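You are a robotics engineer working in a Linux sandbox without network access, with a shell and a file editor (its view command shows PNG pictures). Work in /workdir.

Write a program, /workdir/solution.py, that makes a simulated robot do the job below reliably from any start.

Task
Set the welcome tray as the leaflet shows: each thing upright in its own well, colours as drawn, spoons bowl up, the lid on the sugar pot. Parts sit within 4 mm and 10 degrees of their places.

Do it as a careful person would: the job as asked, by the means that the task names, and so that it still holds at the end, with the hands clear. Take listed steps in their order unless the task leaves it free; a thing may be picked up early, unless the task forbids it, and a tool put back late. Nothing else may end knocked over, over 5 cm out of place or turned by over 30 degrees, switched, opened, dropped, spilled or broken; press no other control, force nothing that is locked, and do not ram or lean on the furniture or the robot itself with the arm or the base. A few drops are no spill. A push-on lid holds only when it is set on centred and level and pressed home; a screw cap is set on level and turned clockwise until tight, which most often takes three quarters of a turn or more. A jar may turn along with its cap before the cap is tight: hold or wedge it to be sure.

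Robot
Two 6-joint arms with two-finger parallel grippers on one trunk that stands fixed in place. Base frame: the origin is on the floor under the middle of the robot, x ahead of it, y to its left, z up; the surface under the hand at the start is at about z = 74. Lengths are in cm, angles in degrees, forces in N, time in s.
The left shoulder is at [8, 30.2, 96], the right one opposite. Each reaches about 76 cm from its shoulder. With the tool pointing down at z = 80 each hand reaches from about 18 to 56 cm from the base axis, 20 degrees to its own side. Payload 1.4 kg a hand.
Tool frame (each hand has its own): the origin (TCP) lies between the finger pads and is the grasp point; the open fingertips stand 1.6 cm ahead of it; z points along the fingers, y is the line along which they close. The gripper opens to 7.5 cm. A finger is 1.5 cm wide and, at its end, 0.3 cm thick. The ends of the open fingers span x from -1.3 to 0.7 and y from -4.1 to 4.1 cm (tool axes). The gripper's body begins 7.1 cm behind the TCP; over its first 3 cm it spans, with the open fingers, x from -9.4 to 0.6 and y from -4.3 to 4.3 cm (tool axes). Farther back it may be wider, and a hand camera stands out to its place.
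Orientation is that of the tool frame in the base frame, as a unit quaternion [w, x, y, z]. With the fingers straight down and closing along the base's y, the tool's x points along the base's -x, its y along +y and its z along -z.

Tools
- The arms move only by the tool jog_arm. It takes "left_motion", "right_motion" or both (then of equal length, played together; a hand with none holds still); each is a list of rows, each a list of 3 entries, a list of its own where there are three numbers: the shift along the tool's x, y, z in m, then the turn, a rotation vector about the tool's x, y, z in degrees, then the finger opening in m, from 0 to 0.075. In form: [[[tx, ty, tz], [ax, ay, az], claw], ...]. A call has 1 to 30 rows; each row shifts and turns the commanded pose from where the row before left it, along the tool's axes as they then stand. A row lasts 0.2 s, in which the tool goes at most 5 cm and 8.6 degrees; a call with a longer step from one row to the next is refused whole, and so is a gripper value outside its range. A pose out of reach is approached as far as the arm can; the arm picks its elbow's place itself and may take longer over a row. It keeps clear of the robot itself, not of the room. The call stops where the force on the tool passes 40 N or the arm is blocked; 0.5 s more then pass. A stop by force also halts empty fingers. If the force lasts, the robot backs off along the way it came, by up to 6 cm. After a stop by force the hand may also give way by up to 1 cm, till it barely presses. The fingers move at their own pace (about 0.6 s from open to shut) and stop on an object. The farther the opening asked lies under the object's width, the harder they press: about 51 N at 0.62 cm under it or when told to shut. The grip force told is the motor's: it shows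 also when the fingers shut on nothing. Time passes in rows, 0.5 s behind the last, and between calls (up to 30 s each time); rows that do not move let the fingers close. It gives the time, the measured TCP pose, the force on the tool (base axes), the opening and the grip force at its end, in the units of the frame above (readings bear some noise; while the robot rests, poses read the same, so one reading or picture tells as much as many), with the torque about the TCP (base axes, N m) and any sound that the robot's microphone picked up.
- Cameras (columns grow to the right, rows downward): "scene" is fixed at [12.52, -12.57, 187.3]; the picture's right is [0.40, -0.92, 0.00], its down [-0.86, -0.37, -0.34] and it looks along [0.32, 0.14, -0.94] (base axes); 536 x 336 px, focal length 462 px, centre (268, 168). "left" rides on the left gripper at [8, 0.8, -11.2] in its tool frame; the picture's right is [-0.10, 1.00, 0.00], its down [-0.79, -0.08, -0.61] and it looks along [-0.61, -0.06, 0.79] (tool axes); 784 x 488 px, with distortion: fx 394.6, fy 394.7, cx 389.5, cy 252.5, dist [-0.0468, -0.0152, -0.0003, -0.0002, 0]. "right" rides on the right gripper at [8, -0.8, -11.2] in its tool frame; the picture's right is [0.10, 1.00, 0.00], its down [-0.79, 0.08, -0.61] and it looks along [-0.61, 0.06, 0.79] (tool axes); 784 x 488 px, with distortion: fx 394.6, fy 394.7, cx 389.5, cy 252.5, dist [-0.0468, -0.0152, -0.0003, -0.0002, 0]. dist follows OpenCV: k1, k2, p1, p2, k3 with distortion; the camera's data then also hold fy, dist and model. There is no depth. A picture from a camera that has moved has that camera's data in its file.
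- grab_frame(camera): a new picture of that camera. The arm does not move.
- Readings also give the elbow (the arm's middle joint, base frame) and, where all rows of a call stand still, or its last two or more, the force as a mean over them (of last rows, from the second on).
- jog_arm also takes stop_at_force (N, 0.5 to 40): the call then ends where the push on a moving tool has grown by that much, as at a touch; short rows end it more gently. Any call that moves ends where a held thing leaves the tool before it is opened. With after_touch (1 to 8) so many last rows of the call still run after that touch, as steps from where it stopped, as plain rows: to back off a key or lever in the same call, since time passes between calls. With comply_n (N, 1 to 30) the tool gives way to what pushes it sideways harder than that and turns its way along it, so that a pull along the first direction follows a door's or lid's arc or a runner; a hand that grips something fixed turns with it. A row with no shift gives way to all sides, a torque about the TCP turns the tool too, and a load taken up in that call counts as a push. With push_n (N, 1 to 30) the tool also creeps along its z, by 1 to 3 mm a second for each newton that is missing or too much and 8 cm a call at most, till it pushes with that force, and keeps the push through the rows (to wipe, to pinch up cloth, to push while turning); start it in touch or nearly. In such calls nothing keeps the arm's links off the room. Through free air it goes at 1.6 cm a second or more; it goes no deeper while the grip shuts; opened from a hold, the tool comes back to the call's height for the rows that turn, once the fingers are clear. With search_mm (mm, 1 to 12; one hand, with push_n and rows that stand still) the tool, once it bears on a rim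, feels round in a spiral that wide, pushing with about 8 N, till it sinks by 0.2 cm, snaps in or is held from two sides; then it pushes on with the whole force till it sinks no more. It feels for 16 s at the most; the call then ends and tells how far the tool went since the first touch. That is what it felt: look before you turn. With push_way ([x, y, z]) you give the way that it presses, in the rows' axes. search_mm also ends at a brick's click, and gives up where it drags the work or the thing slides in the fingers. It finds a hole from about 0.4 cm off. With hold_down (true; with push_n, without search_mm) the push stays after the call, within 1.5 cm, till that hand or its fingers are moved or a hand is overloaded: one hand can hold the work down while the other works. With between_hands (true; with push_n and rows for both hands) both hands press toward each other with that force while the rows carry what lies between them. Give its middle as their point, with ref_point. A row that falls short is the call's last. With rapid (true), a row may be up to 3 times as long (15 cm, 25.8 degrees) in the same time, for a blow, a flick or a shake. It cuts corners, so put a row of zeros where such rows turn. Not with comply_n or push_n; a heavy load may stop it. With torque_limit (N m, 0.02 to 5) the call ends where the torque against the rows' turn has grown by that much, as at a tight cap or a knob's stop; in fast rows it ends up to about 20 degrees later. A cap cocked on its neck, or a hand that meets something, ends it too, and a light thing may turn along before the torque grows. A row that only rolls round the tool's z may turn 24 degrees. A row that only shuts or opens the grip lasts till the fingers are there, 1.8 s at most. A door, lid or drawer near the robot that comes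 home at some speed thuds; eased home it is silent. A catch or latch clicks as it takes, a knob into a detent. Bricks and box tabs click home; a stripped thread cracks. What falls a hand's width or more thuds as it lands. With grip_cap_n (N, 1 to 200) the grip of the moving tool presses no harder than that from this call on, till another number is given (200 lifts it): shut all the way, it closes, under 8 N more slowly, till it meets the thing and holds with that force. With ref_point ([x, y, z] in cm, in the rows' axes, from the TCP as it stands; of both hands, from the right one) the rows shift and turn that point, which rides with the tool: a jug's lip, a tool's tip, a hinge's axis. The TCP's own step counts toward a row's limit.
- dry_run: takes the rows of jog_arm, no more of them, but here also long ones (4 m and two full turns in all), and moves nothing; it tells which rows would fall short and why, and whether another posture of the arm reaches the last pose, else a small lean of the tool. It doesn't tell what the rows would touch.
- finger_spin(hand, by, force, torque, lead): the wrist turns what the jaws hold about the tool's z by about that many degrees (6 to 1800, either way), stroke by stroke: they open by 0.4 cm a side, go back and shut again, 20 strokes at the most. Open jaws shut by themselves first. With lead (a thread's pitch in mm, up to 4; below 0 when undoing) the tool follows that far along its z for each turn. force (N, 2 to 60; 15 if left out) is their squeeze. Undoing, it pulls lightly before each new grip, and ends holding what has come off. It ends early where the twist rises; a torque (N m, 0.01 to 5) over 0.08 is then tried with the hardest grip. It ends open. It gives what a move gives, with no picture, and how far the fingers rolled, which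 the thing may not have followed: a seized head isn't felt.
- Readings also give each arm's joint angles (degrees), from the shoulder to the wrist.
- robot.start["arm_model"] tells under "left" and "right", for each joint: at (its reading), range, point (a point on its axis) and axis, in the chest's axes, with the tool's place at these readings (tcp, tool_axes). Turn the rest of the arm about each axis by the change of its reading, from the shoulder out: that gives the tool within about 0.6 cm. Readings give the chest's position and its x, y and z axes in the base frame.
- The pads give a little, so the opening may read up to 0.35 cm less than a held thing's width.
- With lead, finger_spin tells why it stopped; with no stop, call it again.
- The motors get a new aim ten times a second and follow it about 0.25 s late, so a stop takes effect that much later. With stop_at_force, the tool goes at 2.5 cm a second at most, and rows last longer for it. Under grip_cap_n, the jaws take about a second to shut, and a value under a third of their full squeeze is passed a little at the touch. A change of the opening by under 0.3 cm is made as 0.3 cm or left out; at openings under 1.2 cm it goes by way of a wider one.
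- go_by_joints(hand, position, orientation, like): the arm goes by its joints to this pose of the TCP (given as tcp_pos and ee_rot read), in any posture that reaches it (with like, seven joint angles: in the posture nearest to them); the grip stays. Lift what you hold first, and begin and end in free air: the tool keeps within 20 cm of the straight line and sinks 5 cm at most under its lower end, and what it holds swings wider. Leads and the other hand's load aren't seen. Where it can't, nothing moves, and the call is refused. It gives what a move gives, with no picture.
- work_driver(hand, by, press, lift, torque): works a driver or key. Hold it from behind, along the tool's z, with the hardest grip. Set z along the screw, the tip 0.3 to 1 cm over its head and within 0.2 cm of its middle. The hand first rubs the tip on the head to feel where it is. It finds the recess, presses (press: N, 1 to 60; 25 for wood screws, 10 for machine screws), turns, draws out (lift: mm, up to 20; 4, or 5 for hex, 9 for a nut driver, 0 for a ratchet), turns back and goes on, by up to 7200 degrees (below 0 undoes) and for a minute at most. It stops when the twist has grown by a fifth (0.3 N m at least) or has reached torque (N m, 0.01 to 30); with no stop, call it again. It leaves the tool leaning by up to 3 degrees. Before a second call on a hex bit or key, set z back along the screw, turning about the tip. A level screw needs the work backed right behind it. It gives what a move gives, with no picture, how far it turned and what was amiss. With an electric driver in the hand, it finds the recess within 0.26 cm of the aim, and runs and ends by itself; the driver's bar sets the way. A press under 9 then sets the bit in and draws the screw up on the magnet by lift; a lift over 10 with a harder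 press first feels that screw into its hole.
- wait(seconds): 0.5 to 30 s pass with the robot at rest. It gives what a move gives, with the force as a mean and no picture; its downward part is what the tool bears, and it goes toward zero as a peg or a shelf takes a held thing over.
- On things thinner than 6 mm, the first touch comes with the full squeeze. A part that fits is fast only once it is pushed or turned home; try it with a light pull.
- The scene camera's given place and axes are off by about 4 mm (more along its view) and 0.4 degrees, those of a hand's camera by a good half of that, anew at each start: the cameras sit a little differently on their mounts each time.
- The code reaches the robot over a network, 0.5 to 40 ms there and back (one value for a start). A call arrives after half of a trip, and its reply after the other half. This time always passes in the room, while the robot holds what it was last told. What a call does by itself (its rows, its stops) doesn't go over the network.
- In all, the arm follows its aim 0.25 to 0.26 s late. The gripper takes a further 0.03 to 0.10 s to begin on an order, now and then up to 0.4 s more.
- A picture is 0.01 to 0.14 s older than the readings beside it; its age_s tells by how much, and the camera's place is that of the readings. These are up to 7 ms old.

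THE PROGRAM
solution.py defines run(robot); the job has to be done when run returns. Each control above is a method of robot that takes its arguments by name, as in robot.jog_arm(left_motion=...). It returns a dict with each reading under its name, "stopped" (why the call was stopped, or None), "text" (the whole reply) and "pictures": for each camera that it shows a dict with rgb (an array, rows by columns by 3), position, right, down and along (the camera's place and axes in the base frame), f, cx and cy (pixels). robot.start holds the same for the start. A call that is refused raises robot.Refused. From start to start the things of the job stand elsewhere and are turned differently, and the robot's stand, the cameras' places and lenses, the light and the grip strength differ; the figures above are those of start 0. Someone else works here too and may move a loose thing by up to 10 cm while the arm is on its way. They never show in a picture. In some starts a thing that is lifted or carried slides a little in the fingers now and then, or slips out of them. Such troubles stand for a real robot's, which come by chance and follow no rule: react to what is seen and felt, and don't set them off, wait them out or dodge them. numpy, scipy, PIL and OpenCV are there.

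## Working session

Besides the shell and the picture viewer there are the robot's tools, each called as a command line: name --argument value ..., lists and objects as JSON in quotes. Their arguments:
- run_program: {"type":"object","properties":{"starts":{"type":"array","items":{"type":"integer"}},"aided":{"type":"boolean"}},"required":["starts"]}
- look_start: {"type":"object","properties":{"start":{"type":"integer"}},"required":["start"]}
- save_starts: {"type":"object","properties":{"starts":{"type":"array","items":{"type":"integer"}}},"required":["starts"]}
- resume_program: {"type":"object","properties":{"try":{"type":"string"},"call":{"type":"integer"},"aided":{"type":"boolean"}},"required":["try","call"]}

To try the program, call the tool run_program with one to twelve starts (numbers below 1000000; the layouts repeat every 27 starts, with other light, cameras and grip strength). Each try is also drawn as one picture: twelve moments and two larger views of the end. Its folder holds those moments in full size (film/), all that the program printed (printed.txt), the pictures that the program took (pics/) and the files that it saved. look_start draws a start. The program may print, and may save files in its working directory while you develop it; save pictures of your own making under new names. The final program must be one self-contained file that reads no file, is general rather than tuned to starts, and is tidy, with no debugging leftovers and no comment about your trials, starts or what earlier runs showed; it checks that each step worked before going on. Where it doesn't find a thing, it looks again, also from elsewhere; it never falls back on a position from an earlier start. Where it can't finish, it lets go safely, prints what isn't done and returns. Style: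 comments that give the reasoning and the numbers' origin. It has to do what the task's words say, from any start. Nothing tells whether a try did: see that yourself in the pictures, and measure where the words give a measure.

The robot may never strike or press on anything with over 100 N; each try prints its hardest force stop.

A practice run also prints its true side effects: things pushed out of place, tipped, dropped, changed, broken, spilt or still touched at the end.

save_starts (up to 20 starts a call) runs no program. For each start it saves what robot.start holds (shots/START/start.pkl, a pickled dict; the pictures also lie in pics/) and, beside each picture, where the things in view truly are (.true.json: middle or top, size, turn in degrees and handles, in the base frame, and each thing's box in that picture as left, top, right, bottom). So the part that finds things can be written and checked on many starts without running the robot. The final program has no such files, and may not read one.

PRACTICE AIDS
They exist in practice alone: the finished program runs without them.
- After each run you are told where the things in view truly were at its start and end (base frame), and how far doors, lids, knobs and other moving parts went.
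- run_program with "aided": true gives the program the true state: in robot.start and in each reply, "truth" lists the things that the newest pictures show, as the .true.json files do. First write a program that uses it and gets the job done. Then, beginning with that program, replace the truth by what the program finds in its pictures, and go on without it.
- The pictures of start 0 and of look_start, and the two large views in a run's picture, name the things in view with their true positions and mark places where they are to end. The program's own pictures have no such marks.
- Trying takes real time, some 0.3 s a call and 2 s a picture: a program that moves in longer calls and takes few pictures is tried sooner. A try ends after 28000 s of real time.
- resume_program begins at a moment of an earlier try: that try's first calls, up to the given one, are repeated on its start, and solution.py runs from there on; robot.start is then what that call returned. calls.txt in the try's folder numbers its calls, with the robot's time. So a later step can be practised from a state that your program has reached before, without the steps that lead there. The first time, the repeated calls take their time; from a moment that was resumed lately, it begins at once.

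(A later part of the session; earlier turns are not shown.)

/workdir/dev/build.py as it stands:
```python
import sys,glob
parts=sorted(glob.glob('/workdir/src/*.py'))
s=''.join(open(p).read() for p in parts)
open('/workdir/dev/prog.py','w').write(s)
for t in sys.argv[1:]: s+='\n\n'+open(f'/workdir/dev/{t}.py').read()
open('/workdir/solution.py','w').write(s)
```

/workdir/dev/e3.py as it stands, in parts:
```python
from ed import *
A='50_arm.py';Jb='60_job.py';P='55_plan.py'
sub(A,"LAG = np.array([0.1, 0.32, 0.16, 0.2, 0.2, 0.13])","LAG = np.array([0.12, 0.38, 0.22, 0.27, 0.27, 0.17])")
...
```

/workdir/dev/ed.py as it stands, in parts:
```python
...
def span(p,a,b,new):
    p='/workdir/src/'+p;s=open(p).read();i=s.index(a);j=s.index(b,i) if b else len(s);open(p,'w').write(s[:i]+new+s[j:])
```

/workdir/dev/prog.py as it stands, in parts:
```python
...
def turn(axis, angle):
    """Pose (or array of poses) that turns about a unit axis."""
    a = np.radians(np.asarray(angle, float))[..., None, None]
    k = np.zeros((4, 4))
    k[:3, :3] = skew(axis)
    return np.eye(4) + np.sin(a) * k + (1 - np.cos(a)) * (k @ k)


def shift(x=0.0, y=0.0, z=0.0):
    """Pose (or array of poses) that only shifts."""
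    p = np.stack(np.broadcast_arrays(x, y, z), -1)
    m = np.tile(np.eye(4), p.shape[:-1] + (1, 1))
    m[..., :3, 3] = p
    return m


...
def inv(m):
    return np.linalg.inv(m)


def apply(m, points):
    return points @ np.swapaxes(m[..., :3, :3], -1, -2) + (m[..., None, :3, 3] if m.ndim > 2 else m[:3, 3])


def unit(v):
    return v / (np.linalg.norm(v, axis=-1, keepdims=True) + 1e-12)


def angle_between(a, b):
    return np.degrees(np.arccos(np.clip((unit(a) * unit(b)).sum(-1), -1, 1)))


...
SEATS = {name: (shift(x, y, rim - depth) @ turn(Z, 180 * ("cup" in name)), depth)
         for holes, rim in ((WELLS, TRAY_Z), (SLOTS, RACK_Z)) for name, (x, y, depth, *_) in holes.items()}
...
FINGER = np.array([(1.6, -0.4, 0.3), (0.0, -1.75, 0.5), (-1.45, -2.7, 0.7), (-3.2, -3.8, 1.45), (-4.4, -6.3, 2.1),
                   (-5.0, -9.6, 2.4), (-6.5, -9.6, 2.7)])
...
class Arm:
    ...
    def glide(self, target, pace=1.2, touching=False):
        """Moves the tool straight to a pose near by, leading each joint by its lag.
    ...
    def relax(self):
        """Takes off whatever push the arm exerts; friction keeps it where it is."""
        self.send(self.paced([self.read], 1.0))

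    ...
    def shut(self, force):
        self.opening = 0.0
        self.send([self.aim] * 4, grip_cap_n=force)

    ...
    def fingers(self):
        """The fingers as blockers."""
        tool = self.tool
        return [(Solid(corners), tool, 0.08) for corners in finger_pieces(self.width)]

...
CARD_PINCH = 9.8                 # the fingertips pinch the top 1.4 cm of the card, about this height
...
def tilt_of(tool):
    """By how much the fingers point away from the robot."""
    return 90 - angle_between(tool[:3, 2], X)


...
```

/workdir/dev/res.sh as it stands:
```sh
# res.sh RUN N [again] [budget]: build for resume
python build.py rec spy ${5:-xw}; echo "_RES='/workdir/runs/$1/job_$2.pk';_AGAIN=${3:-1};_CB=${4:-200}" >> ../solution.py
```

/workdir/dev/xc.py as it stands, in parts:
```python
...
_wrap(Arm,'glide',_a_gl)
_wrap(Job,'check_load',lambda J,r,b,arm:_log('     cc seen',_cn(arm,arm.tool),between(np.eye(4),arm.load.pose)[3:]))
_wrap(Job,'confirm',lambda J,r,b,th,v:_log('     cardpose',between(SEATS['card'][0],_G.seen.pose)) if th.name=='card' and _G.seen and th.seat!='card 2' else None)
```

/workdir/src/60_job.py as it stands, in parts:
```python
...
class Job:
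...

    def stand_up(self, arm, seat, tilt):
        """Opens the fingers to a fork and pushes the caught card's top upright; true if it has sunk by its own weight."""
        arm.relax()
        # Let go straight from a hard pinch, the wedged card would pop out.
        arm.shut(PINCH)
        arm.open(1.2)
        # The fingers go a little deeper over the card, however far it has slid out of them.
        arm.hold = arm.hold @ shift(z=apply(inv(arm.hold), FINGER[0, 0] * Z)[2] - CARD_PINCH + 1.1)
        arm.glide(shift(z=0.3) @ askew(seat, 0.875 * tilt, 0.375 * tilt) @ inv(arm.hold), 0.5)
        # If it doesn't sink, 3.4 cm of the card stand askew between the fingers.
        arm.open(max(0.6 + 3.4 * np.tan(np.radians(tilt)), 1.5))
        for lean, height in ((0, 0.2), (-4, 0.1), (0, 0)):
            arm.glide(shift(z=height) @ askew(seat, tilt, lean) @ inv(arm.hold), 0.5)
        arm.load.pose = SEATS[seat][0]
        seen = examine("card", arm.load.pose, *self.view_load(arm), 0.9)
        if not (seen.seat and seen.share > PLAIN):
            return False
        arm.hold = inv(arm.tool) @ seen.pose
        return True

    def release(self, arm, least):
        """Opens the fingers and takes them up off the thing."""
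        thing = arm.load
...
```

```bash
cd /workdir; cat src/55_plan.py; ls runs | tail -12; cat runs/055*/printed.txt
```

```text
# ------------------------------------------------------------------------------------ planning

# The tool's angle from a thing's axis; when it is positive, the camera's side is the lower one.
# Only -35 and 55 to 62 clear the table both while a thing lies and once it stands.
LEANS = (-150, -120, -105, -90, -75, -60, -35, -28, -15, 0, 12, 24, 36, 46, 55, 62, 75, 90, 105, 120, 150)
GRIP = [("tool", float, (4, 4)), ("width", float), ("span", float), ("cost", float)]
PAD = np.array([-0.2, 0, 0.6])   # the middle of the part of the pads that grips
TAKE, RELEASE = 1.0, 0.6         # by how much the fingers have to open beyond a thing's width, at least
CARD_PINCH = 9.8                 # the fingertips pinch the top 1.4 cm of the card, about this height
SLANT = 0.6                      # the sine of the steepest line along which the fingers may close


def grips(headings, width, heights, leans=LEANS, asides=(0,), depths=(PAD[2],), span=None, cost=0.0):
    """Tool poses in a thing's frame; of each list of places the first is the best.

    The pads hold the thing `width` apart, at the tool's z `depths`; on the way they pass its `span`.
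    """
    return np.array([(shift(z=height) @ turn(Z, heading) @ shift(aside) @ turn(Y, 180 - lean) @ shift(-PAD[0], 0, -depth),
                      width, span or width, cost + 0.6 * i + 0.5 * abs(aside) + k)
                     for heading, lean, aside, (i, height), (k, depth)
                     in itertools.product(headings, leans, asides, enumerate(heights), enumerate(depths))], GRIP)


def carton_grips(depth, width, heights):
    return np.r_[grips([0], width, heights, depths=(0.6, 1.1)),
                 grips([90], depth, heights, asides=(0, width / 4, -width / 4))]


def endwise_grips(length, asides):
    """Grips on a carton's top and bottom, for when it lies crosswise where only a slanting hand reaches."""
    crosswise = grips([0, 180], length, asides, leans=np.arange(0, 180, 15), depths=(0.6, 1.1), cost=3)
    crosswise["tool"] = shift(z=length / 2) @ turn(X, 90) @ crosswise["tool"]
    return crosswise


GRIPS = {
    **{name: np.r_[carton_grips(2.2, 4.6, (4.6, 5.4, 3.4)), endwise_grips(6.4, (0, 1, -1))] for name in KINDS if "tea" in name},
    "shortbread": carton_grips(1.6, 3.0, (5.6, 6.5, 4.0)),
    "milk": np.r_[grips([0], 4.2, (4.9, 4.0)), grips([0], 2.85, [8.55], cost=3)],
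    "card": grips([90, 270], 0.2, [CARD_PINCH + 0.3], leans=(-15, 0, 12), span=1.0),
    **{name: grips([0], 4.0, (3.3, 3.8, 2.5), depths=(0.6, 1.1)) for name in KINDS if "jam" in name},
    "pot": grips([0], 5.2, (3.0, 3.4)),
    "lid": grips([0], 1.3, [2.3], depths=[1.05]),
    "spoon": grips([0, 180], 2.1, [9.0]),
    **{name: grips([0], 3.4, (2.7, 2.2, 1.7, 1.2), depths=(0.6, 1.1), span=3.6) for name in KINDS if "capsule" in name},
    "cup": grips(np.arange(0, 360, 15), 5.7, (4.4, 3.4)),
}


def way_up(tools, up=Z):
    """The steepest direction in which the fingers can leave a thing."""
    closing = tools[..., :3, 1]
    return unit(up - closing * (closing @ up)[..., None])


@functools.lru_cache(maxsize=None)
def usable_grips(name, up):
    """Which grips the open hand can take from above, if `up` is that direction in the thing's frame."""
    kind, tools, up = KINDS[name], GRIPS[name]["tool"], unit(np.array(up))
    usable = (tools[:, :3, 2] @ up < -0.2) & (abs(tools[:, :3, 1] @ up) < SLANT)
    balls = hand_balls(GRIPS[name]["span"][usable] + TAKE)
    centres, way = apply(tools[usable], balls[..., :3]), way_up(tools[usable], up)
    depth = np.full(centres.shape[:2], -np.inf)
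    for height in (0, 0.7, 1.5, 2.5, 4, 6, 8):
        points = centres + height * way[:, None]
        near = np.linalg.norm(points - kind.middle, axis=-1) < kind.size + balls[..., 3] + 0.3
        for solid in kind.solids:
            depth[near] = np.maximum(depth[near], solid.depth(points[near]))
    usable[usable] = (depth + balls[..., 3]).max(1, initial=-1) < -0.15
    return usable


def equivalents(kind, poses):
    """The poses spun about the thing's own axis in all ways that look the same."""
    return (poses[..., None, :, :] @ turn(Z, np.linspace(0, 360, kind.symmetry or 24, endpoint=False))).reshape(-1, 4, 4)


def askew(seat, tilt, lean=0.0):
    """The pose that the card would have in line with fingers of that tilt, while it has that lean in its slot.

    The card is held by its faces, and with the tool upright the slots are often out of reach.
    So the tool tilts away from the robot, and the card stands askew between the fingers.
    """
    return SEATS[seat][0] @ turn(Y, -lean) @ shift(z=CARD_PINCH) @ turn(Y, lean - tilt) @ shift(z=-CARD_PINCH)


def tilt_of(tool):
    """By how much the fingers point away from the robot."""
    return 90 - angle_between(tool[:3, 2], X)


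def swung(tool, angle):
    """The tool turned away from the robot about the wrist; a degree is 0.4 cm at the fingers and 0.6 at the card's foot."""
    wrist = apply(tool, -(HAND + WRIST) * Z)
    return shift(*wrist) @ turn(Y, -angle) @ shift(*-wrist) @ tool


def on_free_spots(kind, attitudes, room):
    """The attitudes set down on the freest spots of the mat."""
    points = grid(*[np.arange(low + 2.5, high - 2.4, 1.0) for low, high in MAT], [85.0])
    walls = Obstacles([(*p[:6], 100) for p in room.prisms if p[6] > MAT_Z])
    merit = walls.distance(points) - 0.002 * abs(points[:, 1]) + 0.002 * points[:, 0]
    places = []
    for _ in range(20 if attitudes else 0):
        spot = points[merit.argmax()]
        merit[np.linalg.norm(points - spot, axis=1) < 6] = -np.inf
        poses = lowered(kind, shift(*spot) @ np.array(attitudes) @ shift(*-kind.middle))
        plans = apply(poses, kind.bumpers) * (1, 1, 0) + (0, 0, 85)
        places += list(poses[(walls.distance(plans).min(1) > 0.9) & inside(plans, MAT, -0.5).all(1)])
    return places


def headings(pose):
    """A pose's attitude, turned about the vertical in steps of 30 degrees."""
    return list(turn(Z, np.arange(0, 360, 30)) @ shift(*-pose[:3, 3]) @ pose)


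def resting_places(thing, room):
    """Where a thing may wait for another grip: upright if it can stand, as it is, and halfway between."""
    kind = thing.kind
    attitudes = headings(np.eye(4))[:12 // (kind.symmetry or 12) * kind.stands]
    if thing.pose[2, 2] < 0.7:
        attitudes += headings(levelled(kind, thing.pose)[0])
    if thing.pose[2, 2] < -0.7:
        attitudes += headings(kind.rests[1])
    return on_free_spots(kind, attitudes, room)


def rate(arm, tools, openings, room, fussy, margin=1.0):
    """Joint angles and costs of tool poses; `fussy` weighs the lean, which spoils the camera's view.

    A pose needs 1.5 degrees to the joints' stops and 1.7 mm of room, times the `margin`.
    """
    joints = arm.solve(tools)
    slack = arm.slack(joints)
    i = np.nonzero(slack > 1.5 * margin)[0]
    slack[i] = np.minimum(slack[i], arm.slack(arm.solve(shift(z=3) @ tools[i])) + 2)
    i = np.nonzero(slack > 1.5 * margin)[0]
    cost = np.full(len(tools), np.inf)
    for part in np.array_split(i, 1 + len(i) // 3000):
        balls = hand_balls(openings[part])
        # The controller keeps about 0.7 cm from the foot plate.
        gap = np.minimum(room.clearance(tools[part], balls), arm.off_platform(joints[part], balls) - 0.7).clip(max=1.5)
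        lean = np.degrees(np.arctan2(-tools[part, 2, 0], -tools[part, 2, 2]))
        awkward = fussy[part] * (np.maximum(abs(lean - 10) - 15, 0) / 12) ** 2 + 8 * tools[part, 2, 1] ** 2
        cost[part] = np.where(gap > 0.17 * margin, 1.2 / np.maximum(gap, 0.1) - 0.8 + 12 / (slack[part] + 1) + awkward, np.inf)
    return joints, cost


class Plan:
    """The cheapest chain of moves that brings a thing to one of its goals.

    A place is a set of equivalent poses: where the thing is, its goal, or a resting place.  The
    table lists which arm can hold it at which pose with which grip; a move joins two rows that
    share arm and grip.
    """
    START, GOAL = 0, 1
    MOVE = 10.0                   # the cost of one more move, against that of tight or awkward ones
    ROW = [("arm", int), ("pose", int), ("grip", int), ("joints", float, 6), ("cost", float)]

    def __init__(self, thing, goals, seat, arms, room, tried):
        """The `goals` are poses, in that `seat` if any; rows like those already `tried` cost more."""
        self.thing, self.arms, self.room, self.tried, self.grips = thing, arms, room, tried, GRIPS[thing.name]
        self.seats = {self.START: thing.seat, self.GOAL: seat}
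        places = [[(thing.pose, 0.0)], [(pose, 0.0) for pose in goals]] + [[(pose, 0.0)] for pose in resting_places(thing, room)]
        for k, name in self.seats.items():
            if name and thing.name == "card":
                places[k] = [(askew(name, tilt), tilt / (1 + 4 * k)) for tilt in range(12 * k, 37, 1 + k)]
        entries = [(same, k, price) for k, place in enumerate(places) for pose, price in place
                   for same in equivalents(thing.kind, pose)]
        self.poses, self.place, self.price = (np.array(column) for column in zip(*entries))
        self.fussy = np.where(self.place == self.GOAL, 1.0, 0.6)
        self.table = self.rows(self.place <= self.GOAL)
        self.searched = False
        self.solve()

    def rows(self, which):
        usable = np.zeros((len(self.poses), len(self.grips)), bool)
        for k in np.nonzero(which)[0]:
            usable[k] = usable_grips(self.thing.name, tuple((self.poses[k, 2, :3] * 25).round() + 0.0))
        pose, grip = np.nonzero(usable)
        tools = self.poses[pose] @ self.grips["tool"][grip]
        openings = self.grips["span"][grip] + np.where(self.place[pose] == self.GOAL, RELEASE, TAKE)
        tables = []
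        for k, arm in enumerate(self.arms):
            joints, cost = rate(arm, tools, openings, self.room, self.fussy[pose])
            table = np.zeros(len(pose), self.ROW)
            table["arm"], table["pose"], table["grip"] = k, pose, grip
            table["joints"], table["cost"] = joints, cost + self.price[pose]
            tables.append(table[np.isfinite(cost)])
        table = np.concatenate(tables)
        for row in self.tried:
            table["cost"][self.like(table, row)] += 6
        return table

    @staticmethod
    def like(table, row):
        return (table["arm"] == row["arm"]) & (abs(table["joints"] - row["joints"]).max(1, initial=0) < 8)

    def solve(self):
        """Finds the cost to go from each place; resting places count only if there's no easy direct move."""
        t = self.table
        place = self.place[t["pose"]]
        self.to_go = np.full(self.place.max() + 1, np.inf)
        self.to_go[self.GOAL] = 0
        for _ in range(5):
            self.arrive = np.where(place == self.START, np.inf, t["cost"] + self.to_go[place])
            finish = np.full((len(self.arms), len(self.grips)), np.inf)
            np.minimum.at(finish, (t["arm"], t["grip"]), self.arrive)
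            self.leave = self.MOVE + t["cost"] + self.grips["cost"][t["grip"]] + finish[t["arm"], t["grip"]]
            np.minimum.at(self.to_go, place, self.leave)
        self.cost = self.to_go[self.START]
        if self.cost > 2 * self.MOVE + 2 and not self.searched:
            self.searched = True
            self.table = np.r_[t, self.rows(self.place > self.GOAL)]
            self.solve()

    def first_move(self):
        """The table's rows for taking the thing and for setting it down."""
        t = self.table
        take = t[np.where(self.place[t["pose"]] == self.START, self.leave, np.inf).argmin()]
        return take, t[np.where((t["arm"] == take["arm"]) & (t["grip"] == take["grip"]), self.arrive, np.inf).argmin()]

    def forbid(self, row):
        """Strikes out a row that proved impossible, and all with nearly the same posture."""
        self.table = self.table[~self.like(self.table, row)]
        self.solve()

    def targets(self, arm, opening, room):
        """Where to set the thing down as it really lies in the hand: pose, joint angles and place, best first."""
        # Setting it down anywhere, or back where it was, or however it hangs, is better than letting it fall.
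        anyhow = on_free_spots(self.thing.kind, headings(arm.tool @ arm.hold), room)
        poses, place = np.array([*self.poses, *anyhow]), np.r_[self.place, np.full(len(anyhow), -1)]
        price = np.r_[self.price + np.minimum(self.to_go, 100)[self.place] + 100 * (self.place == self.START), np.full(len(anyhow), 1000)]
        tools = poses @ inv(arm.hold)
        joints, cost = rate(arm, tools, np.full(len(tools), opening), room, np.r_[self.fussy, np.zeros(len(anyhow))], 0.1)
        cost += price
        cost[(tools[:, 2, 2] > -0.1) | (abs(tools[:, 2, 1]) > SLANT)] = np.inf
        return [(poses[k], joints[k], place[k]) for k in np.argsort(cost)[:np.isfinite(cost).sum()]]
049_start20
050_start20
051_start16
052_start2
052_start21
052_start22
052_start23
052_start24
052_start25
053_start22
054_start22
055_start22
pinch s0.82 lean 27.2 [ 0.1  -0.05 -0.26] [ 0.08 -0.11  0.82] w0.17 f7.8 tilt 27.3 [26.7 r9.46] [25.7 r9.47]
4 s0.89 lean 27.0 [ 0.09  0.03 -0.23] [ 0.16 -0.03  0.79] w0.2 f5.6 tilt 27.7 [24.8 r9.37] [23.5 r9.38]
8 s0.70 lean 19.9 [ 0.51  0.03 -1.47] [ 0.6   0.03 -1.35] w0.31 f6.6 tilt 28.7 [20.6 r9.25] [18.7 r9.30]
12 s0.59 lean 19.8 [-0.26 -0.19 -0.26] [ 0.09 -0.23  0.53] w0.41 f7.4 tilt 30.4 [16.3 r9.13] [13.9 r9.24]
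16 s0.70 lean 10.1 [ 0.26 -0.02 -1.79] [ 0.28 -0.02 -1.76] w0.48 f7.5 tilt 31.5 [12.8 r9.00] [10.0 r9.16]
20 s0.67 lean 9.3 [-0.02 -0.07 -0.37] [-0.08 -0.11  0.52] w0.58 f7.6 tilt 33.0 [8.2 r8.71] [4.9 r8.97]
24 s0.71 lean 3.8 [-0.1  -0.07 -0.15] [-0.22 -0.1   0.65] w0.65 f6.5 tilt 33.8 [5.0 r8.25] [1.2 r8.58]
28 s0.61 lean 15.7 [ 0.03 -0.04 -0.34] [ 0.24 -0.09  0.55] w0.68 f6.0 tilt 35.1 [1.0 r8.18] [-2.7 r8.58]
relax s0.65 lean 2.6 [-0.05 -0.02 -0.39] [-0.05 -0.06  0.48] w0.68 f5.7 tilt 34.5 [2.2 r8.19] [-1.7 r8.57]
open s0.74 lean 2.8 [ 0.03  0.08 -1.07] [ 0.    0.08 -1.03] w1.97 f0.0 tilt 34.9 [5.0 r7.91] [-5.8 r9.06]
aborted
```

```bash
cd /workdir; cat src/10_geometry.py | sed -n 1,200p
```

```text
"""Sets the welcome tray as its leaflet shows.

The tray is the measuring standard: its wells have a known layout, so every picture that shows
some of it tells where the hand's camera truly is.  These sightings calibrate each arm while it
works.  Things are found by colour and measured by fitting their outlines.  A planner chooses a
grip that suits both the place where a thing stands and its well; where there is none (the thing
lies on its side, or only the other arm reaches the well) it sets the thing down on the mat first.

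Lengths are in cm and angles in degrees.  Poses are 4 x 4 matrices in the tray's frame: origin
under the tray's middle, axes and heights as in the base frame.  A small displacement is six
numbers: a shift, then a rotation vector about the pose's own origin, both along the tray's axes.
"""
import copy
import functools
import itertools

import cv2
import numpy as np
from scipy.spatial import ConvexHull
from scipy.spatial.distance import cdist
from scipy.spatial.transform import Rotation

X, Y, Z = np.eye(3)


class Trouble(Exception):
    """A step did not work; the caller looks again and tries anew."""


# ---------------------------------------------------------------------------------- geometry

def turn(axis, angle):
    """Pose (or array of poses) that turns about a unit axis."""
    a = np.radians(np.asarray(angle, float))[..., None, None]
    k = np.zeros((4, 4))
    k[:3, :3] = skew(axis)
    return np.eye(4) + np.sin(a) * k + (1 - np.cos(a)) * (k @ k)


def shift(x=0.0, y=0.0, z=0.0):
    """Pose (or array of poses) that only shifts."""
    p = np.stack(np.broadcast_arrays(x, y, z), -1)
    m = np.tile(np.eye(4), p.shape[:-1] + (1, 1))
    m[..., :3, 3] = p
    return m


def skew(v):
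    return np.array([[0, -v[2], v[1]], [v[2], 0, -v[0]], [-v[1], v[0], 0.0]])


def inv(m):
    return np.linalg.inv(m)


def apply(m, points):
    return points @ np.swapaxes(m[..., :3, :3], -1, -2) + (m[..., None, :3, 3] if m.ndim > 2 else m[:3, 3])


def unit(v):
    return v / (np.linalg.norm(v, axis=-1, keepdims=True) + 1e-12)


def angle_between(a, b):
    return np.degrees(np.arccos(np.clip((unit(a) * unit(b)).sum(-1), -1, 1)))


def nudge(m, step):
    """The pose after a small displacement."""
    out = np.eye(4)
    out[:3, :3] = cv2.Rodrigues(np.radians(step[3:]))[0] @ m[:3, :3]
    out[:3, 3] = m[:3, 3] + step[:3]
    return out


def between(a, b):
    """The displacement that leads from pose a to pose b."""
    spin = Rotation.from_matrix(b[:3, :3] @ a[:3, :3].T).as_rotvec(degrees=True)
    return np.r_[b[:3, 3] - a[:3, 3], spin]


def lever(arm):
    """Maps a displacement about one point to the same displacement about a point `arm` from it."""
    m = np.eye(6)
    m[:3, 3:] = -skew(arm) * np.radians(1)
    return m


def spread(cm, degrees):
    """Covariance of a displacement; each argument is one number or one per axis."""
    return np.diag(np.r_[np.broadcast_to(cm, 3), np.broadcast_to(degrees, 3)] ** 2.0)


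def grid(*axes):
    """All combinations of the given values, one row each."""
    return np.stack([a.ravel() for a in np.meshgrid(*axes, indexing="ij")], -1).astype(float)


class Solid:
    """A convex body, given by its corners."""

    def __init__(self, corners, colour=None):
        self.corners = np.asarray(corners, float)
        self.hull = ConvexHull(self.corners)
        self.planes = np.unique(self.hull.equations.round(5), axis=0)
        self.colour = colour

    def depth(self, points):
        """How far points lie inside; outside, it is no less than minus their distance."""
        return -(points @ self.planes[:, :3].T + self.planes[:, 3]).max(-1)

    def hides(self, pose, eye, points, grow=0.0):
        """Which points lie behind this body, seen from the eye."""
        back = inv(pose)
        eye, rays = apply(back, eye), (points - eye) @ back[:3, :3].T
        slope = rays @ self.planes[:, :3].T
        room = grow - self.planes[:, :3] @ eye - self.planes[:, 3]
        with np.errstate(divide="ignore", invalid="ignore"):
            reach = room / slope
        enter = np.where(slope < 0, reach, 0).max(1)
        leave = np.where(slope >= 0, reach, 1).min(1)
        return (enter < leave) & (enter < 1)


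def block(x, y, z, colour=None):
    return Solid(grid(x, y, z), colour)


def lathe(profile, colour=None):
    """A round body from (radius, height) pairs; 32 sides stay within 0.15 mm of a circle."""
    a = np.linspace(0, 2 * np.pi, 32, endpoint=False)
    return Solid(np.vstack([np.c_[r * np.cos(a), r * np.sin(a), np.full(32, z)] for r, z in profile]), colour)


# -------------------------------------------------------------------------------- kinematics
# Link lengths and ranges are those of robot.start["arm_model"].  The joints are counted here
# the same way for both arms: swing (to the left), shoulder, elbow, wrist pitch, wrist side
# swing (to the left) and roll; with all of them at zero the tool points straight ahead.

SIDE = {"left": 1, "right": -1}
UPPER_ARM, FOREARM, ELBOW_OFFSET, WRIST, HAND, CRANK = 26.4, 24.5, 6.0, 7.4, 16.63, 4.4
REACH = UPPER_ARM + np.hypot(FOREARM, ELBOW_OFFSET)
# The elbow is kept 21 degrees from straight (which is at -76): there a few millimetres of
# reach make several degrees, also at the wrist, which therefore keeps 3 degrees from its stop.
JOINT_LOW = np.array([-125.0, -85, -55, -88, -85, -118])
JOINT_HIGH = np.array([125.0, 116, 84, 85, 85, 118])
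TOOL_AT_ZERO = shift(HAND, 0, -CRANK) @ turn(Y, 90)


def forward(q):
    """Frames of the six joints and the tool, in the frame of the arm's foot."""
    q = np.moveaxis(np.asarray(q, float), -1, 0)
    frames = [turn(Z, q[0])]
    for offset, axis, angle in (((2, 0, 0), Y, q[1]), ((0, 0, UPPER_ARM), Y, q[2]),
                                ((FOREARM, 0, ELBOW_OFFSET), Y, q[3]), ((WRIST, 0, 0), Z, q[4]),
                                ((0, 0, 0), X, q[5])):
        frames.append(frames[-1] @ shift(*offset) @ turn(axis, angle))
    return frames + [frames[-1] @ TOOL_AT_ZERO]


def bend_arm(out, up):
    """Shoulder and elbow angles that bring the wrist so far out and up; NaN beyond reach."""
    lower = REACH - UPPER_ARM
    with np.errstate(invalid="ignore"):
        bend = np.arccos((out ** 2 + up ** 2 - UPPER_ARM ** 2 - lower ** 2) / (2 * UPPER_ARM * lower))
    shoulder = np.arctan2(out, up) - np.arctan2(lower * np.sin(bend), UPPER_ARM + lower * np.cos(bend))
    return np.degrees(shoulder), np.degrees(bend + np.arctan2(ELBOW_OFFSET, FOREARM)) - 90


def inverse(tool):
    """Joint angles for tool poses in the frame of the arm's foot; NaN beyond reach."""
    x, z = tool[..., :3, 0], tool[..., :3, 2]
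    w = tool[..., :3, 3] - HAND * z - CRANK * x
    swing = np.arctan2(w[..., 1], w[..., 0])
    out = np.stack([np.cos(swing), np.sin(swing), 0 * swing], -1)
    pitch = np.arctan2(-z[..., 2], (z * out).sum(-1))
    side = np.arcsin(np.clip((z * np.cross(Z, out)).sum(-1), -1, 1))
    shoulder, elbow = bend_arm((w * out).sum(-1) - 2 - WRIST * np.cos(pitch), w[..., 2] + WRIST * np.sin(pitch))
    unrolled = -np.sin(pitch)[..., None] * out - np.cos(pitch)[..., None] * Z
    roll = np.arctan2((x * np.cross(z, unrolled)).sum(-1), (x * unrolled).sum(-1))
    swing, pitch, side, roll = np.degrees([swing, pitch, side, roll])
    return np.stack([swing, shoulder, elbow, pitch - shoulder - elbow, side, roll], -1)


def to_column(q):
    """Joint angles as swing, wrist out, wrist up, tool pitch, side swing, roll: good for paths."""
    q = np.moveaxis(np.asarray(q, float), -1, 0)
    a, b = np.radians(q[1]), np.radians(q[1] + q[2])
    out = UPPER_ARM * np.sin(a) + FOREARM * np.cos(b) + ELBOW_OFFSET * np.sin(b)
    up = UPPER_ARM * np.cos(a) - FOREARM * np.sin(b) + ELBOW_OFFSET * np.cos(b)
    return np.stack([q[0], out, up, q[1] + q[2] + q[3], q[4], q[5]], -1)


def from_column(c):
    c = np.moveaxis(np.asarray(c, float), -1, 0)
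    shoulder, elbow = bend_arm(c[1], c[2])
    return np.stack([c[0], shoulder, elbow, c[3] - shoulder - elbow, c[4], c[5]], -1)
```

```bash
cd /workdir/dev; cat ed.py; cat > /tmp/e1.py <<'EOF'
from ed import *
span('60_job.py','    def stand_up(self, arm, seat, tilt):','        # If it doesn\'t sink, 3.4 cm','''    def stand_up(self, arm, seat, tilt):
        """Raises the caught card and lets it sink by its own weight; true if it has.

        Let go while it leans, the wedged card would flick out of the fingers.  So it hinges in the
        lightest pinch till it is upright, and the fingers slide a centimetre down on it meanwhile.
        """
        arm.relax()
        arm.shut(3)
        (home, depth), start, flat = SEATS[seat], arm.tool, arm.width
        pinch = apply(start, 1.1 * Z)
        radius = (pinch - apply(home, (depth - 0.2) * Z)) * (1, 0, 1)
        # The soft wrist stays 2 degrees behind.
        rise, swing = angle_between(radius, Z) + 2, tilt - tilt_of(start)
        for part in np.linspace(0, 1, 8)[1:]:
            spot = pinch - radius + apply(turn(Y, part * rise), radius - (0.2 + 0.8 * part) * unit(radius))
            arm.glide(shift(*spot) @ turn(Y, -part * swing) @ shift(*-pinch) @ start, 0.5, touching=True)
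        arm.relax()
        # While its foot is in the slot, the card pries the fingers apart by 0.16 mm a degree.
        if arm.width < flat + 0.008 * tilt:
            return False
        arm.hold = arm.hold @ shift(z=apply(inv(arm.hold), FINGER[0, 0] * Z)[2] - CARD_PINCH + 1.1)
''')
EOF
PYTHONPATH=.:$PYTHONPATH python /tmp/e1.py; sed -n 584,620p ../src/60_job.py
```

```text
def sub(p,a,b,cnt=1):
    p='/workdir/src/'+p;s=open(p).read();assert a in s,(p,a);open(p,'w').write(s.replace(a,b,cnt))
def span(p,a,b,new):
    p='/workdir/src/'+p;s=open(p).read();i=s.index(a);j=s.index(b,i) if b else len(s);open(p,'w').write(s[:i]+new+s[j:])
    def stand_up(self, arm, seat, tilt):
        """Raises the caught card and lets it sink by its own weight; true if it has.

        Let go while it leans, the wedged card would flick out of the fingers.  So it hinges in the
        lightest pinch till it is upright, and the fingers slide a centimetre down on it meanwhile.
        """
        arm.relax()
        arm.shut(3)
        (home, depth), start, flat = SEATS[seat], arm.tool, arm.width
        pinch = apply(start, 1.1 * Z)
        radius = (pinch - apply(home, (depth - 0.2) * Z)) * (1, 0, 1)
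        # The soft wrist stays 2 degrees behind.
        rise, swing = angle_between(radius, Z) + 2, tilt - tilt_of(start)
        for part in np.linspace(0, 1, 8)[1:]:
            spot = pinch - radius + apply(turn(Y, part * rise), radius - (0.2 + 0.8 * part) * unit(radius))
            arm.glide(shift(*spot) @ turn(Y, -part * swing) @ shift(*-pinch) @ start, 0.5, touching=True)
        arm.relax()
        # While its foot is in the slot, the card pries the fingers apart by 0.16 mm a degree.
        if arm.width < flat + 0.008 * tilt:
            return False
        arm.hold = arm.hold @ shift(z=apply(inv(arm.hold), FINGER[0, 0] * Z)[2] - CARD_PINCH + 1.1)
        # If it doesn't sink, 3.4 cm of the card stand askew between the fingers.
        arm.open(max(0.6 + 3.4 * np.tan(np.radians(tilt)), 1.5))
        for lean, height in ((0, 0.2), (-4, 0.1), (0, 0)):
            arm.glide(shift(z=height) @ askew(seat, tilt, lean) @ inv(arm.hold), 0.5)
        arm.load.pose = SEATS[seat][0]
        seen = examine("card", arm.load.pose, *self.view_load(arm), 0.9)
        if not (seen.seat and seen.share > PLAIN):
            return False
        arm.hold = inv(arm.tool) @ seen.pose
        return True

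    def release(self, arm, least):
        """Opens the fingers and takes them up off the thing."""
        thing = arm.load
        thing.pose = arm.tool @ arm.hold
        arm.relax()
```

```bash
cd /workdir/dev; sed -i "s/lambda J,r,b,arm:_log('     cc seen'/lambda J,r,b,arm,**k:_log('     cc seen'/" xc.py; bash res.sh 052_start22 428 4 500 xc; tail -3 ../solution.py; cat spy.py | head -120
```

```text
_wrap(Job,'check_load',lambda J,r,b,arm,**k:_log('     cc seen',_cn(arm,arm.tool),between(np.eye(4),arm.load.pose)[3:]))
_wrap(Job,'confirm',lambda J,r,b,th,v:_log('     cardpose',between(SEATS['card'][0],_G.seen.pose)) if th.name=='card' and _G.seen and th.seat!='card 2' else None)
_RES='/workdir/runs/052_start22/job_428.pk';_AGAIN=4;_CB=500
# ---- dev logging
import traceback as _tb
np.set_printoptions(precision=2,suppress=True,linewidth=200)
_NAME={'blue tea carton':'blue tea','green tea carton':'green tea','yellow tea carton':'yellow tea','shortbread packet':'shortbread','small milk bottle':'milk','mini red jam jar':'red jam','mini orange jam jar':'orange jam','mini purple jam jar':'purple jam','gold coffee capsule':'gold capsule','teal coffee capsule':'teal capsule','blue rimmed cup':'cup','coffee spoon':'spoon','green sugar pot':'pot','sugar pot lid':'lid','welcome card':'card'}
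class _G: f=None; R=None; J=None; o=None; pic=0; al=[]; troubles=0; budget=2200; maxtr=14
class _Abort(BaseException): pass
def _log(*a): _print(f'{_G.R.n:4d}',*a,file=_G.f,flush=True)
_print=print
def print(*a,**k):
    _log('PRINT',*a); _G.troubles+=1
    if str(a[0]).startswith(('Not done','The tray')): _print(*a,**k)
def _wrap(cls,name,after=None,before=None):
    f=getattr(cls,name)
    def g(self,*a,**k):
        b=before(self,*a,**k) if before else None
        r=f(self,*a,**k)
        if after: after(self,r,b,*a,**k)
        return r
    setattr(cls,name,g)
def _truth(th):
    T=_G.R.truth
    if not T: return ''
    if _G.o is None:
        sp=[t for t in _G.R.start['truth'] if t['name']=='coffee spoon']
        if not sp: return ''
        s=max(sp,key=lambda t:t['centre'][1])
        _G.o=np.array([round((s['centre'][0]-2.4)/5)*5+2.4-9.55+.3,round((s['centre'][1]+.2)/5)*5-.2+23.0-.27,0])
    c=[t for t in T if _NAME.get(t['name'])==th.name]
    if not c: return ''
    p=th.centre+(1.05*th.pose[:3,0] if th.name=='cup' else 0)
    t=min(c,key=lambda t:np.linalg.norm(t['centre']-_G.o-p))
    return f"err{p-(t['centre']-_G.o)} tilt {angle_between(th.pose[:3,2],Z):.0f}/{t['tilt']}"
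_align=align
def align(view,guess,doubt,blockers,tries=1):
    r=_align(view,guess,doubt,blockers,tries); _G.al.append(f'{r[1]}/{r[2]:.2f} d{np.linalg.norm(between(guess,view.pose)[:3]):.2f},{np.linalg.norm(between(guess,view.pose)[3:]):.2f}'); return r
def _snap(view=None):
    _G.R.note('state',pic=_G.pic,pose=None if view is None else view.pose,things=[(t.name,t.pose,t.seat) for t in _G.J.things],extra=None if view is None else dict(free=np.packbits(view.free),wf=np.packbits(view.with_fingers),arms={a.name:dict(tool=a.tool,width=a.width,hold=a.hold,load=_G.J.things.index(a.load) if a.load in _G.J.things else None,parked=a.parked,mat=a.mat_rgb) for a in _G.J.arms},base=_G.J.arms[0].base,o=_G.o))
def _a_look(arm,v,b,*a):
    _G.pic+=1; v.pic=_G.pic; _log('  pic',_G.pic,arm.name,*_G.al); _snap(v)
_wrap(Arm,'look',_a_look,lambda *a:_G.al.clear())
_wrap(Arm,'glide',lambda arm,r,b,t,*a,**k:_log('   glide',b,'miss',between(t,arm.tool)[:3],f'{np.linalg.norm(between(t,arm.tool)[3:]):.1f}',(arm.tool@arm.hold)[:3,3] if arm.load else ''),lambda arm,t,*a,**k:between(arm.tool,t)[:3])
_wrap(Arm,'stir',lambda arm,r,b,x:_log('   stir',x,(arm.tool@arm.hold)[:3,3]))
_wrap(Arm,'shut',lambda arm,r,b,*f:_log('  shut',f,arm.width,arm.reply[arm.name+'_finger_force']))
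_wrap(Arm,'allows',lambda arm,r,b,p:None if r else _log('  REFUSED',arm.name,p[-1],arm.pose_at(p[-1])[:3,3]))
_wrap(Arm,'find_fingers',lambda arm,r,b,v:_log('mount',arm.mount[:3,3]-arm.given_mount[:3,3],arm.calibration.state[:24]))
_examine=examine
def examine(*a,**k):
    _G.seen=_examine(*a,**k); return _G.seen
_reconsider=reconsider
def reconsider(t,*a):
    r=_G.seen=_reconsider(t,*a)
    f=lambda t:f"s{t.share:.2f} c{t.colour:.2f} t{angle_between(t.pose[:3,2],Z):.0f} h{np.degrees(np.arctan2(t.pose[1,2],t.pose[0,2])):.0f}"
    if r is not t and angle_between(t.pose[:3,2],r.pose[:3,2])>20: _log('  RECONSIDERED',t.name,f(t),'->',f(r))
    return r
def _a_conf(J,r,b,th,views):
    s=_G.seen
    if s: _log('  confirm',th.name,r,th.seat or '',f'c{s.colour:.2f} s{s.share:.2f} d{np.linalg.norm(s.centre-b):.2f}',th.centre if th.seat else '',_truth(th)); _snap()
def _b_conf(J,th,v):
    _G.seen=None; return th.centre
_wrap(Job,'confirm',_a_conf,_b_conf)
def _a_load(J,r,b,arm,**k):
    m=shift(*arm.load.kind.middle); _log('  load','SLID' if r else '',f's{arm.load.share:.2f} w{arm.width} dh',between(b@m,arm.hold@m),'foot',arm.load.pose[:3,3],_truth(arm.load)); _snap()
_wrap(Job,'check_load',_a_load,lambda J,arm,**k:arm.hold)
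_lean=lambda T:np.degrees(np.arctan2(-T[2,0],-T[2,2]))
_wrap(Job,'approach',None,lambda J,arm,th,pose,g:_log('PICK',th.name,arm.name,th.centre,f"lean {_lean(pose@g['tool']):.0f} w{g['width']} site",apply(g['tool'],np.array([-.2,0,.6])),arm.solve(pose@g['tool']).round()))
_wrap(Job,'set_down',lambda J,r,b,arm,t,d:_log(' DOWN',r,(arm.tool@arm.hold)[:3,3]-t[:3,3]),lambda J,arm,t,d:_log(' PUT',t[:3,3],d,f'lean {_lean(t@inv(arm.hold)):.0f}',arm.solve(t@inv(arm.hold)).round()))
def _check(*a):
    if _G.R.n>_G.budget or _G.troubles>_G.maxtr: raise _Abort()
_wrap(Job,'fulfil',None,lambda J,s:None if J.placed(s) else _log('=====',s,f'cpu {_tm.process_time():.0f}'))
_wrap(Job,'advance',None,_check)
_wrap(Job,'search',lambda J,r,b:(_log('SEARCHED, missing',J.missing),_snap()),lambda J:(_check(),_log('SEARCH',J.missing)))
_wrap(Job,'survey',lambda J,r,b:([_log(' found',t.name,t.seat or '',t.centre,f"c{t.colour:.2f} s{t.share:.2f}",_truth(t)) for t in J.things],_snap()))
_wrap(Job,'__init__',lambda J,*a:setattr(_G,'J',J))
_run=run
def run(robot):
    _G.R=Rec(robot); _G.f=open('log.txt','w')
    if globals().get('_RES'):
        p=_pk.load(open(_RES.rsplit('/',1)[0]+'/log.pkl','rb'))[2]['pictures']
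        _G.R.start={**robot.start,'pictures':{k:{**v,'rgb':cv2.imdecode(v['rgb'],1)} for k,v in p.items()}}
    try: _run(_G.R)
    except _Abort: _log('ABORT'); _print('aborted')
    except Exception: _log(_tb.format_exc()); _print('Error')
    _log('END',f'cpu {_tm.process_time():.0f}')
_wrap(Job,'slot_in',lambda J,r,b,arm,s,t:_log(' DOWN',r,(arm.tool@arm.hold)[:3,3]-SEATS[s][0][:3,3]),lambda J,arm,s,t:_log(' PUT',SEATS[s][0][:3,3],SEATS[s][1],f'lean {t:.0f}',arm.solve(askew(s,t)@inv(arm.hold)).round()))

def _a_wit(J,r,b,arm):
    c=apply(arm.tool@arm.hold,arm.load.kind.middle);e=[c-(a.tool@a.mount)[:3,3] for a in (arm,arm.other)]
    _log('  witness','NONE' if arm.other.parked else f'dist {np.linalg.norm(e[1]):.0f} angle {angle_between(*e):.0f} slant {angle_between(e[1],-Z):.0f}',f'cpu {_tm.process_time()-b:.1f}')
_wrap(Job,'call_witness',_a_wit,lambda *a:_tm.process_time())
# ---- saved states for resume_program
_AF=('play','read','aim','dragged','width','opening','given_mount','mount','mat_rgb','parked','foot_in_base')
def _save(J,step):
    _pk.dump(dict(step=step,n=_G.R.n,pic=_G.pic,o=_G.o,base=J.arms[0].base,rng=J.rng,last=J.last_seen,things=[(t.name,t.pose,t.seat,t.doubted) for t in J.things],
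        arms=[(dict(a.calibration.__dict__),{k:getattr(a,k) for k in _AF},a.lens.__dict__) for a in J.arms]),open(f'job_{_G.R.n}.pk','wb'))
_wrap(Job,'fulfil',None,lambda J,s:None if J.placed(s) else _save(J,s))
def _restore(J,path):
    S=_pk.load(open(path,'rb')); _G.R.n,_G.pic,_G.o=S['n'],S['pic'],S['o']; J.rng,J.last_seen=S['rng'],S['last']
    for n,p,s,d in S['things']:
        J.things.append(Thing(n,p,s)); J.things[-1].doubted=d
    for a,(c,f,l) in zip(J.arms,S['arms']):
        a.calibration.__dict__.update(c); a.__dict__.update(f); a.lens.__dict__.update(l); a.reply=_G.R.start
    return S['step']
```

resume_program --try "052_start22" --call 428 --aided true

```text
start 22: the program ran to its end; ended at 1436 s after 527 calls; force stops 0; side effects: none; picture: runs/056_start22/film.png
truly, at the start (base frame, cm): blue tea carton middle [62.9, 16.5, 78.4], turned 40.0 degrees; green tea carton middle [61.5, 31.5, 78.4], turned -90.0 degrees; yellow tea carton middle [61.5, 23.7, 78.4], turned -90.0 degrees; shortbread packet middle [57.2, 40.4, 74.8], turned 179.0 degrees; shortbread packet middle [49.4, 26.9, 79.0], turned -105.0 degrees; small milk bottle middle [53.5, 17.0, 79.8], turned -90.0 degrees; mini red jam jar middle [45.0, 24.0, 77.4], turned -90.0 degrees; mini orange jam jar middle [37.7, -9.1, 77.4], turned -27.0 degrees; mini purple jam jar middle [46.3, 40.1, 76.0], turned 176.0 degrees; gold coffee capsule middle [56.3, 24.2, 76.7], turned 33.0 degrees; teal coffee capsule middle [43.0, 17.9, 76.7], turned -128.0 degrees; gold coffee capsule middle [36.4, 27.3, 76.7], turned -60.0 degrees; teal coffee capsule middle [37.7, 34.6, 76.7], turned -114.0 degrees; blue rimmed cup middle [32.6, -21.7, 78.1], turned 159.0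 degrees; coffee spoon middle [62.4, -30.2, 80.9], turned -90.0 degrees; blue rimmed cup middle [34.2, -48.4, 78.1], turned -85.0 degrees
truly, at the end (base frame, cm): blue tea carton middle [59.1, 6.6, 79.0], turned 89.0 degrees; green tea carton middle [59.1, 0.8, 79.0], turned -91.0 degrees; yellow tea carton middle [59.1, -4.9, 79.0], turned -90.0 degrees; shortbread packet middle [59.1, -15.5, 79.6], turned 91.0 degrees; shortbread packet middle [59.1, -11.1, 79.6], turned -90.0 degrees; small milk bottle middle [59.1, -21.7, 80.4], turned -116.0 degrees; mini red jam jar middle [45.0, 24.0, 77.4], turned -90.0 degrees; mini orange jam jar middle [37.7, -9.1, 77.4], turned -27.0 degrees; mini purple jam jar middle [46.3, 40.1, 76.0], turned 176.0 degrees; gold coffee capsule middle [56.3, 24.2, 76.7], turned 33.0 degrees; teal coffee capsule middle [43.0, 17.9, 76.7], turned -128.0 degrees; gold coffee capsule middle [36.4, 27.3, 76.7], turned -60.0 degrees; teal coffee capsule middle [37.7, 34.6, 76.7], turned -114.0 degrees; blue rimmed cup middle [32.6, -21.7, 78.1], turned 159.0 degrees; coffee spoon middle [62.4, -30.2, 80.9], turned -90.0 degrees; blue rimmed cup middle [34.2, -48.4, 78.1], turned -85.0 degrees
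aborted
```

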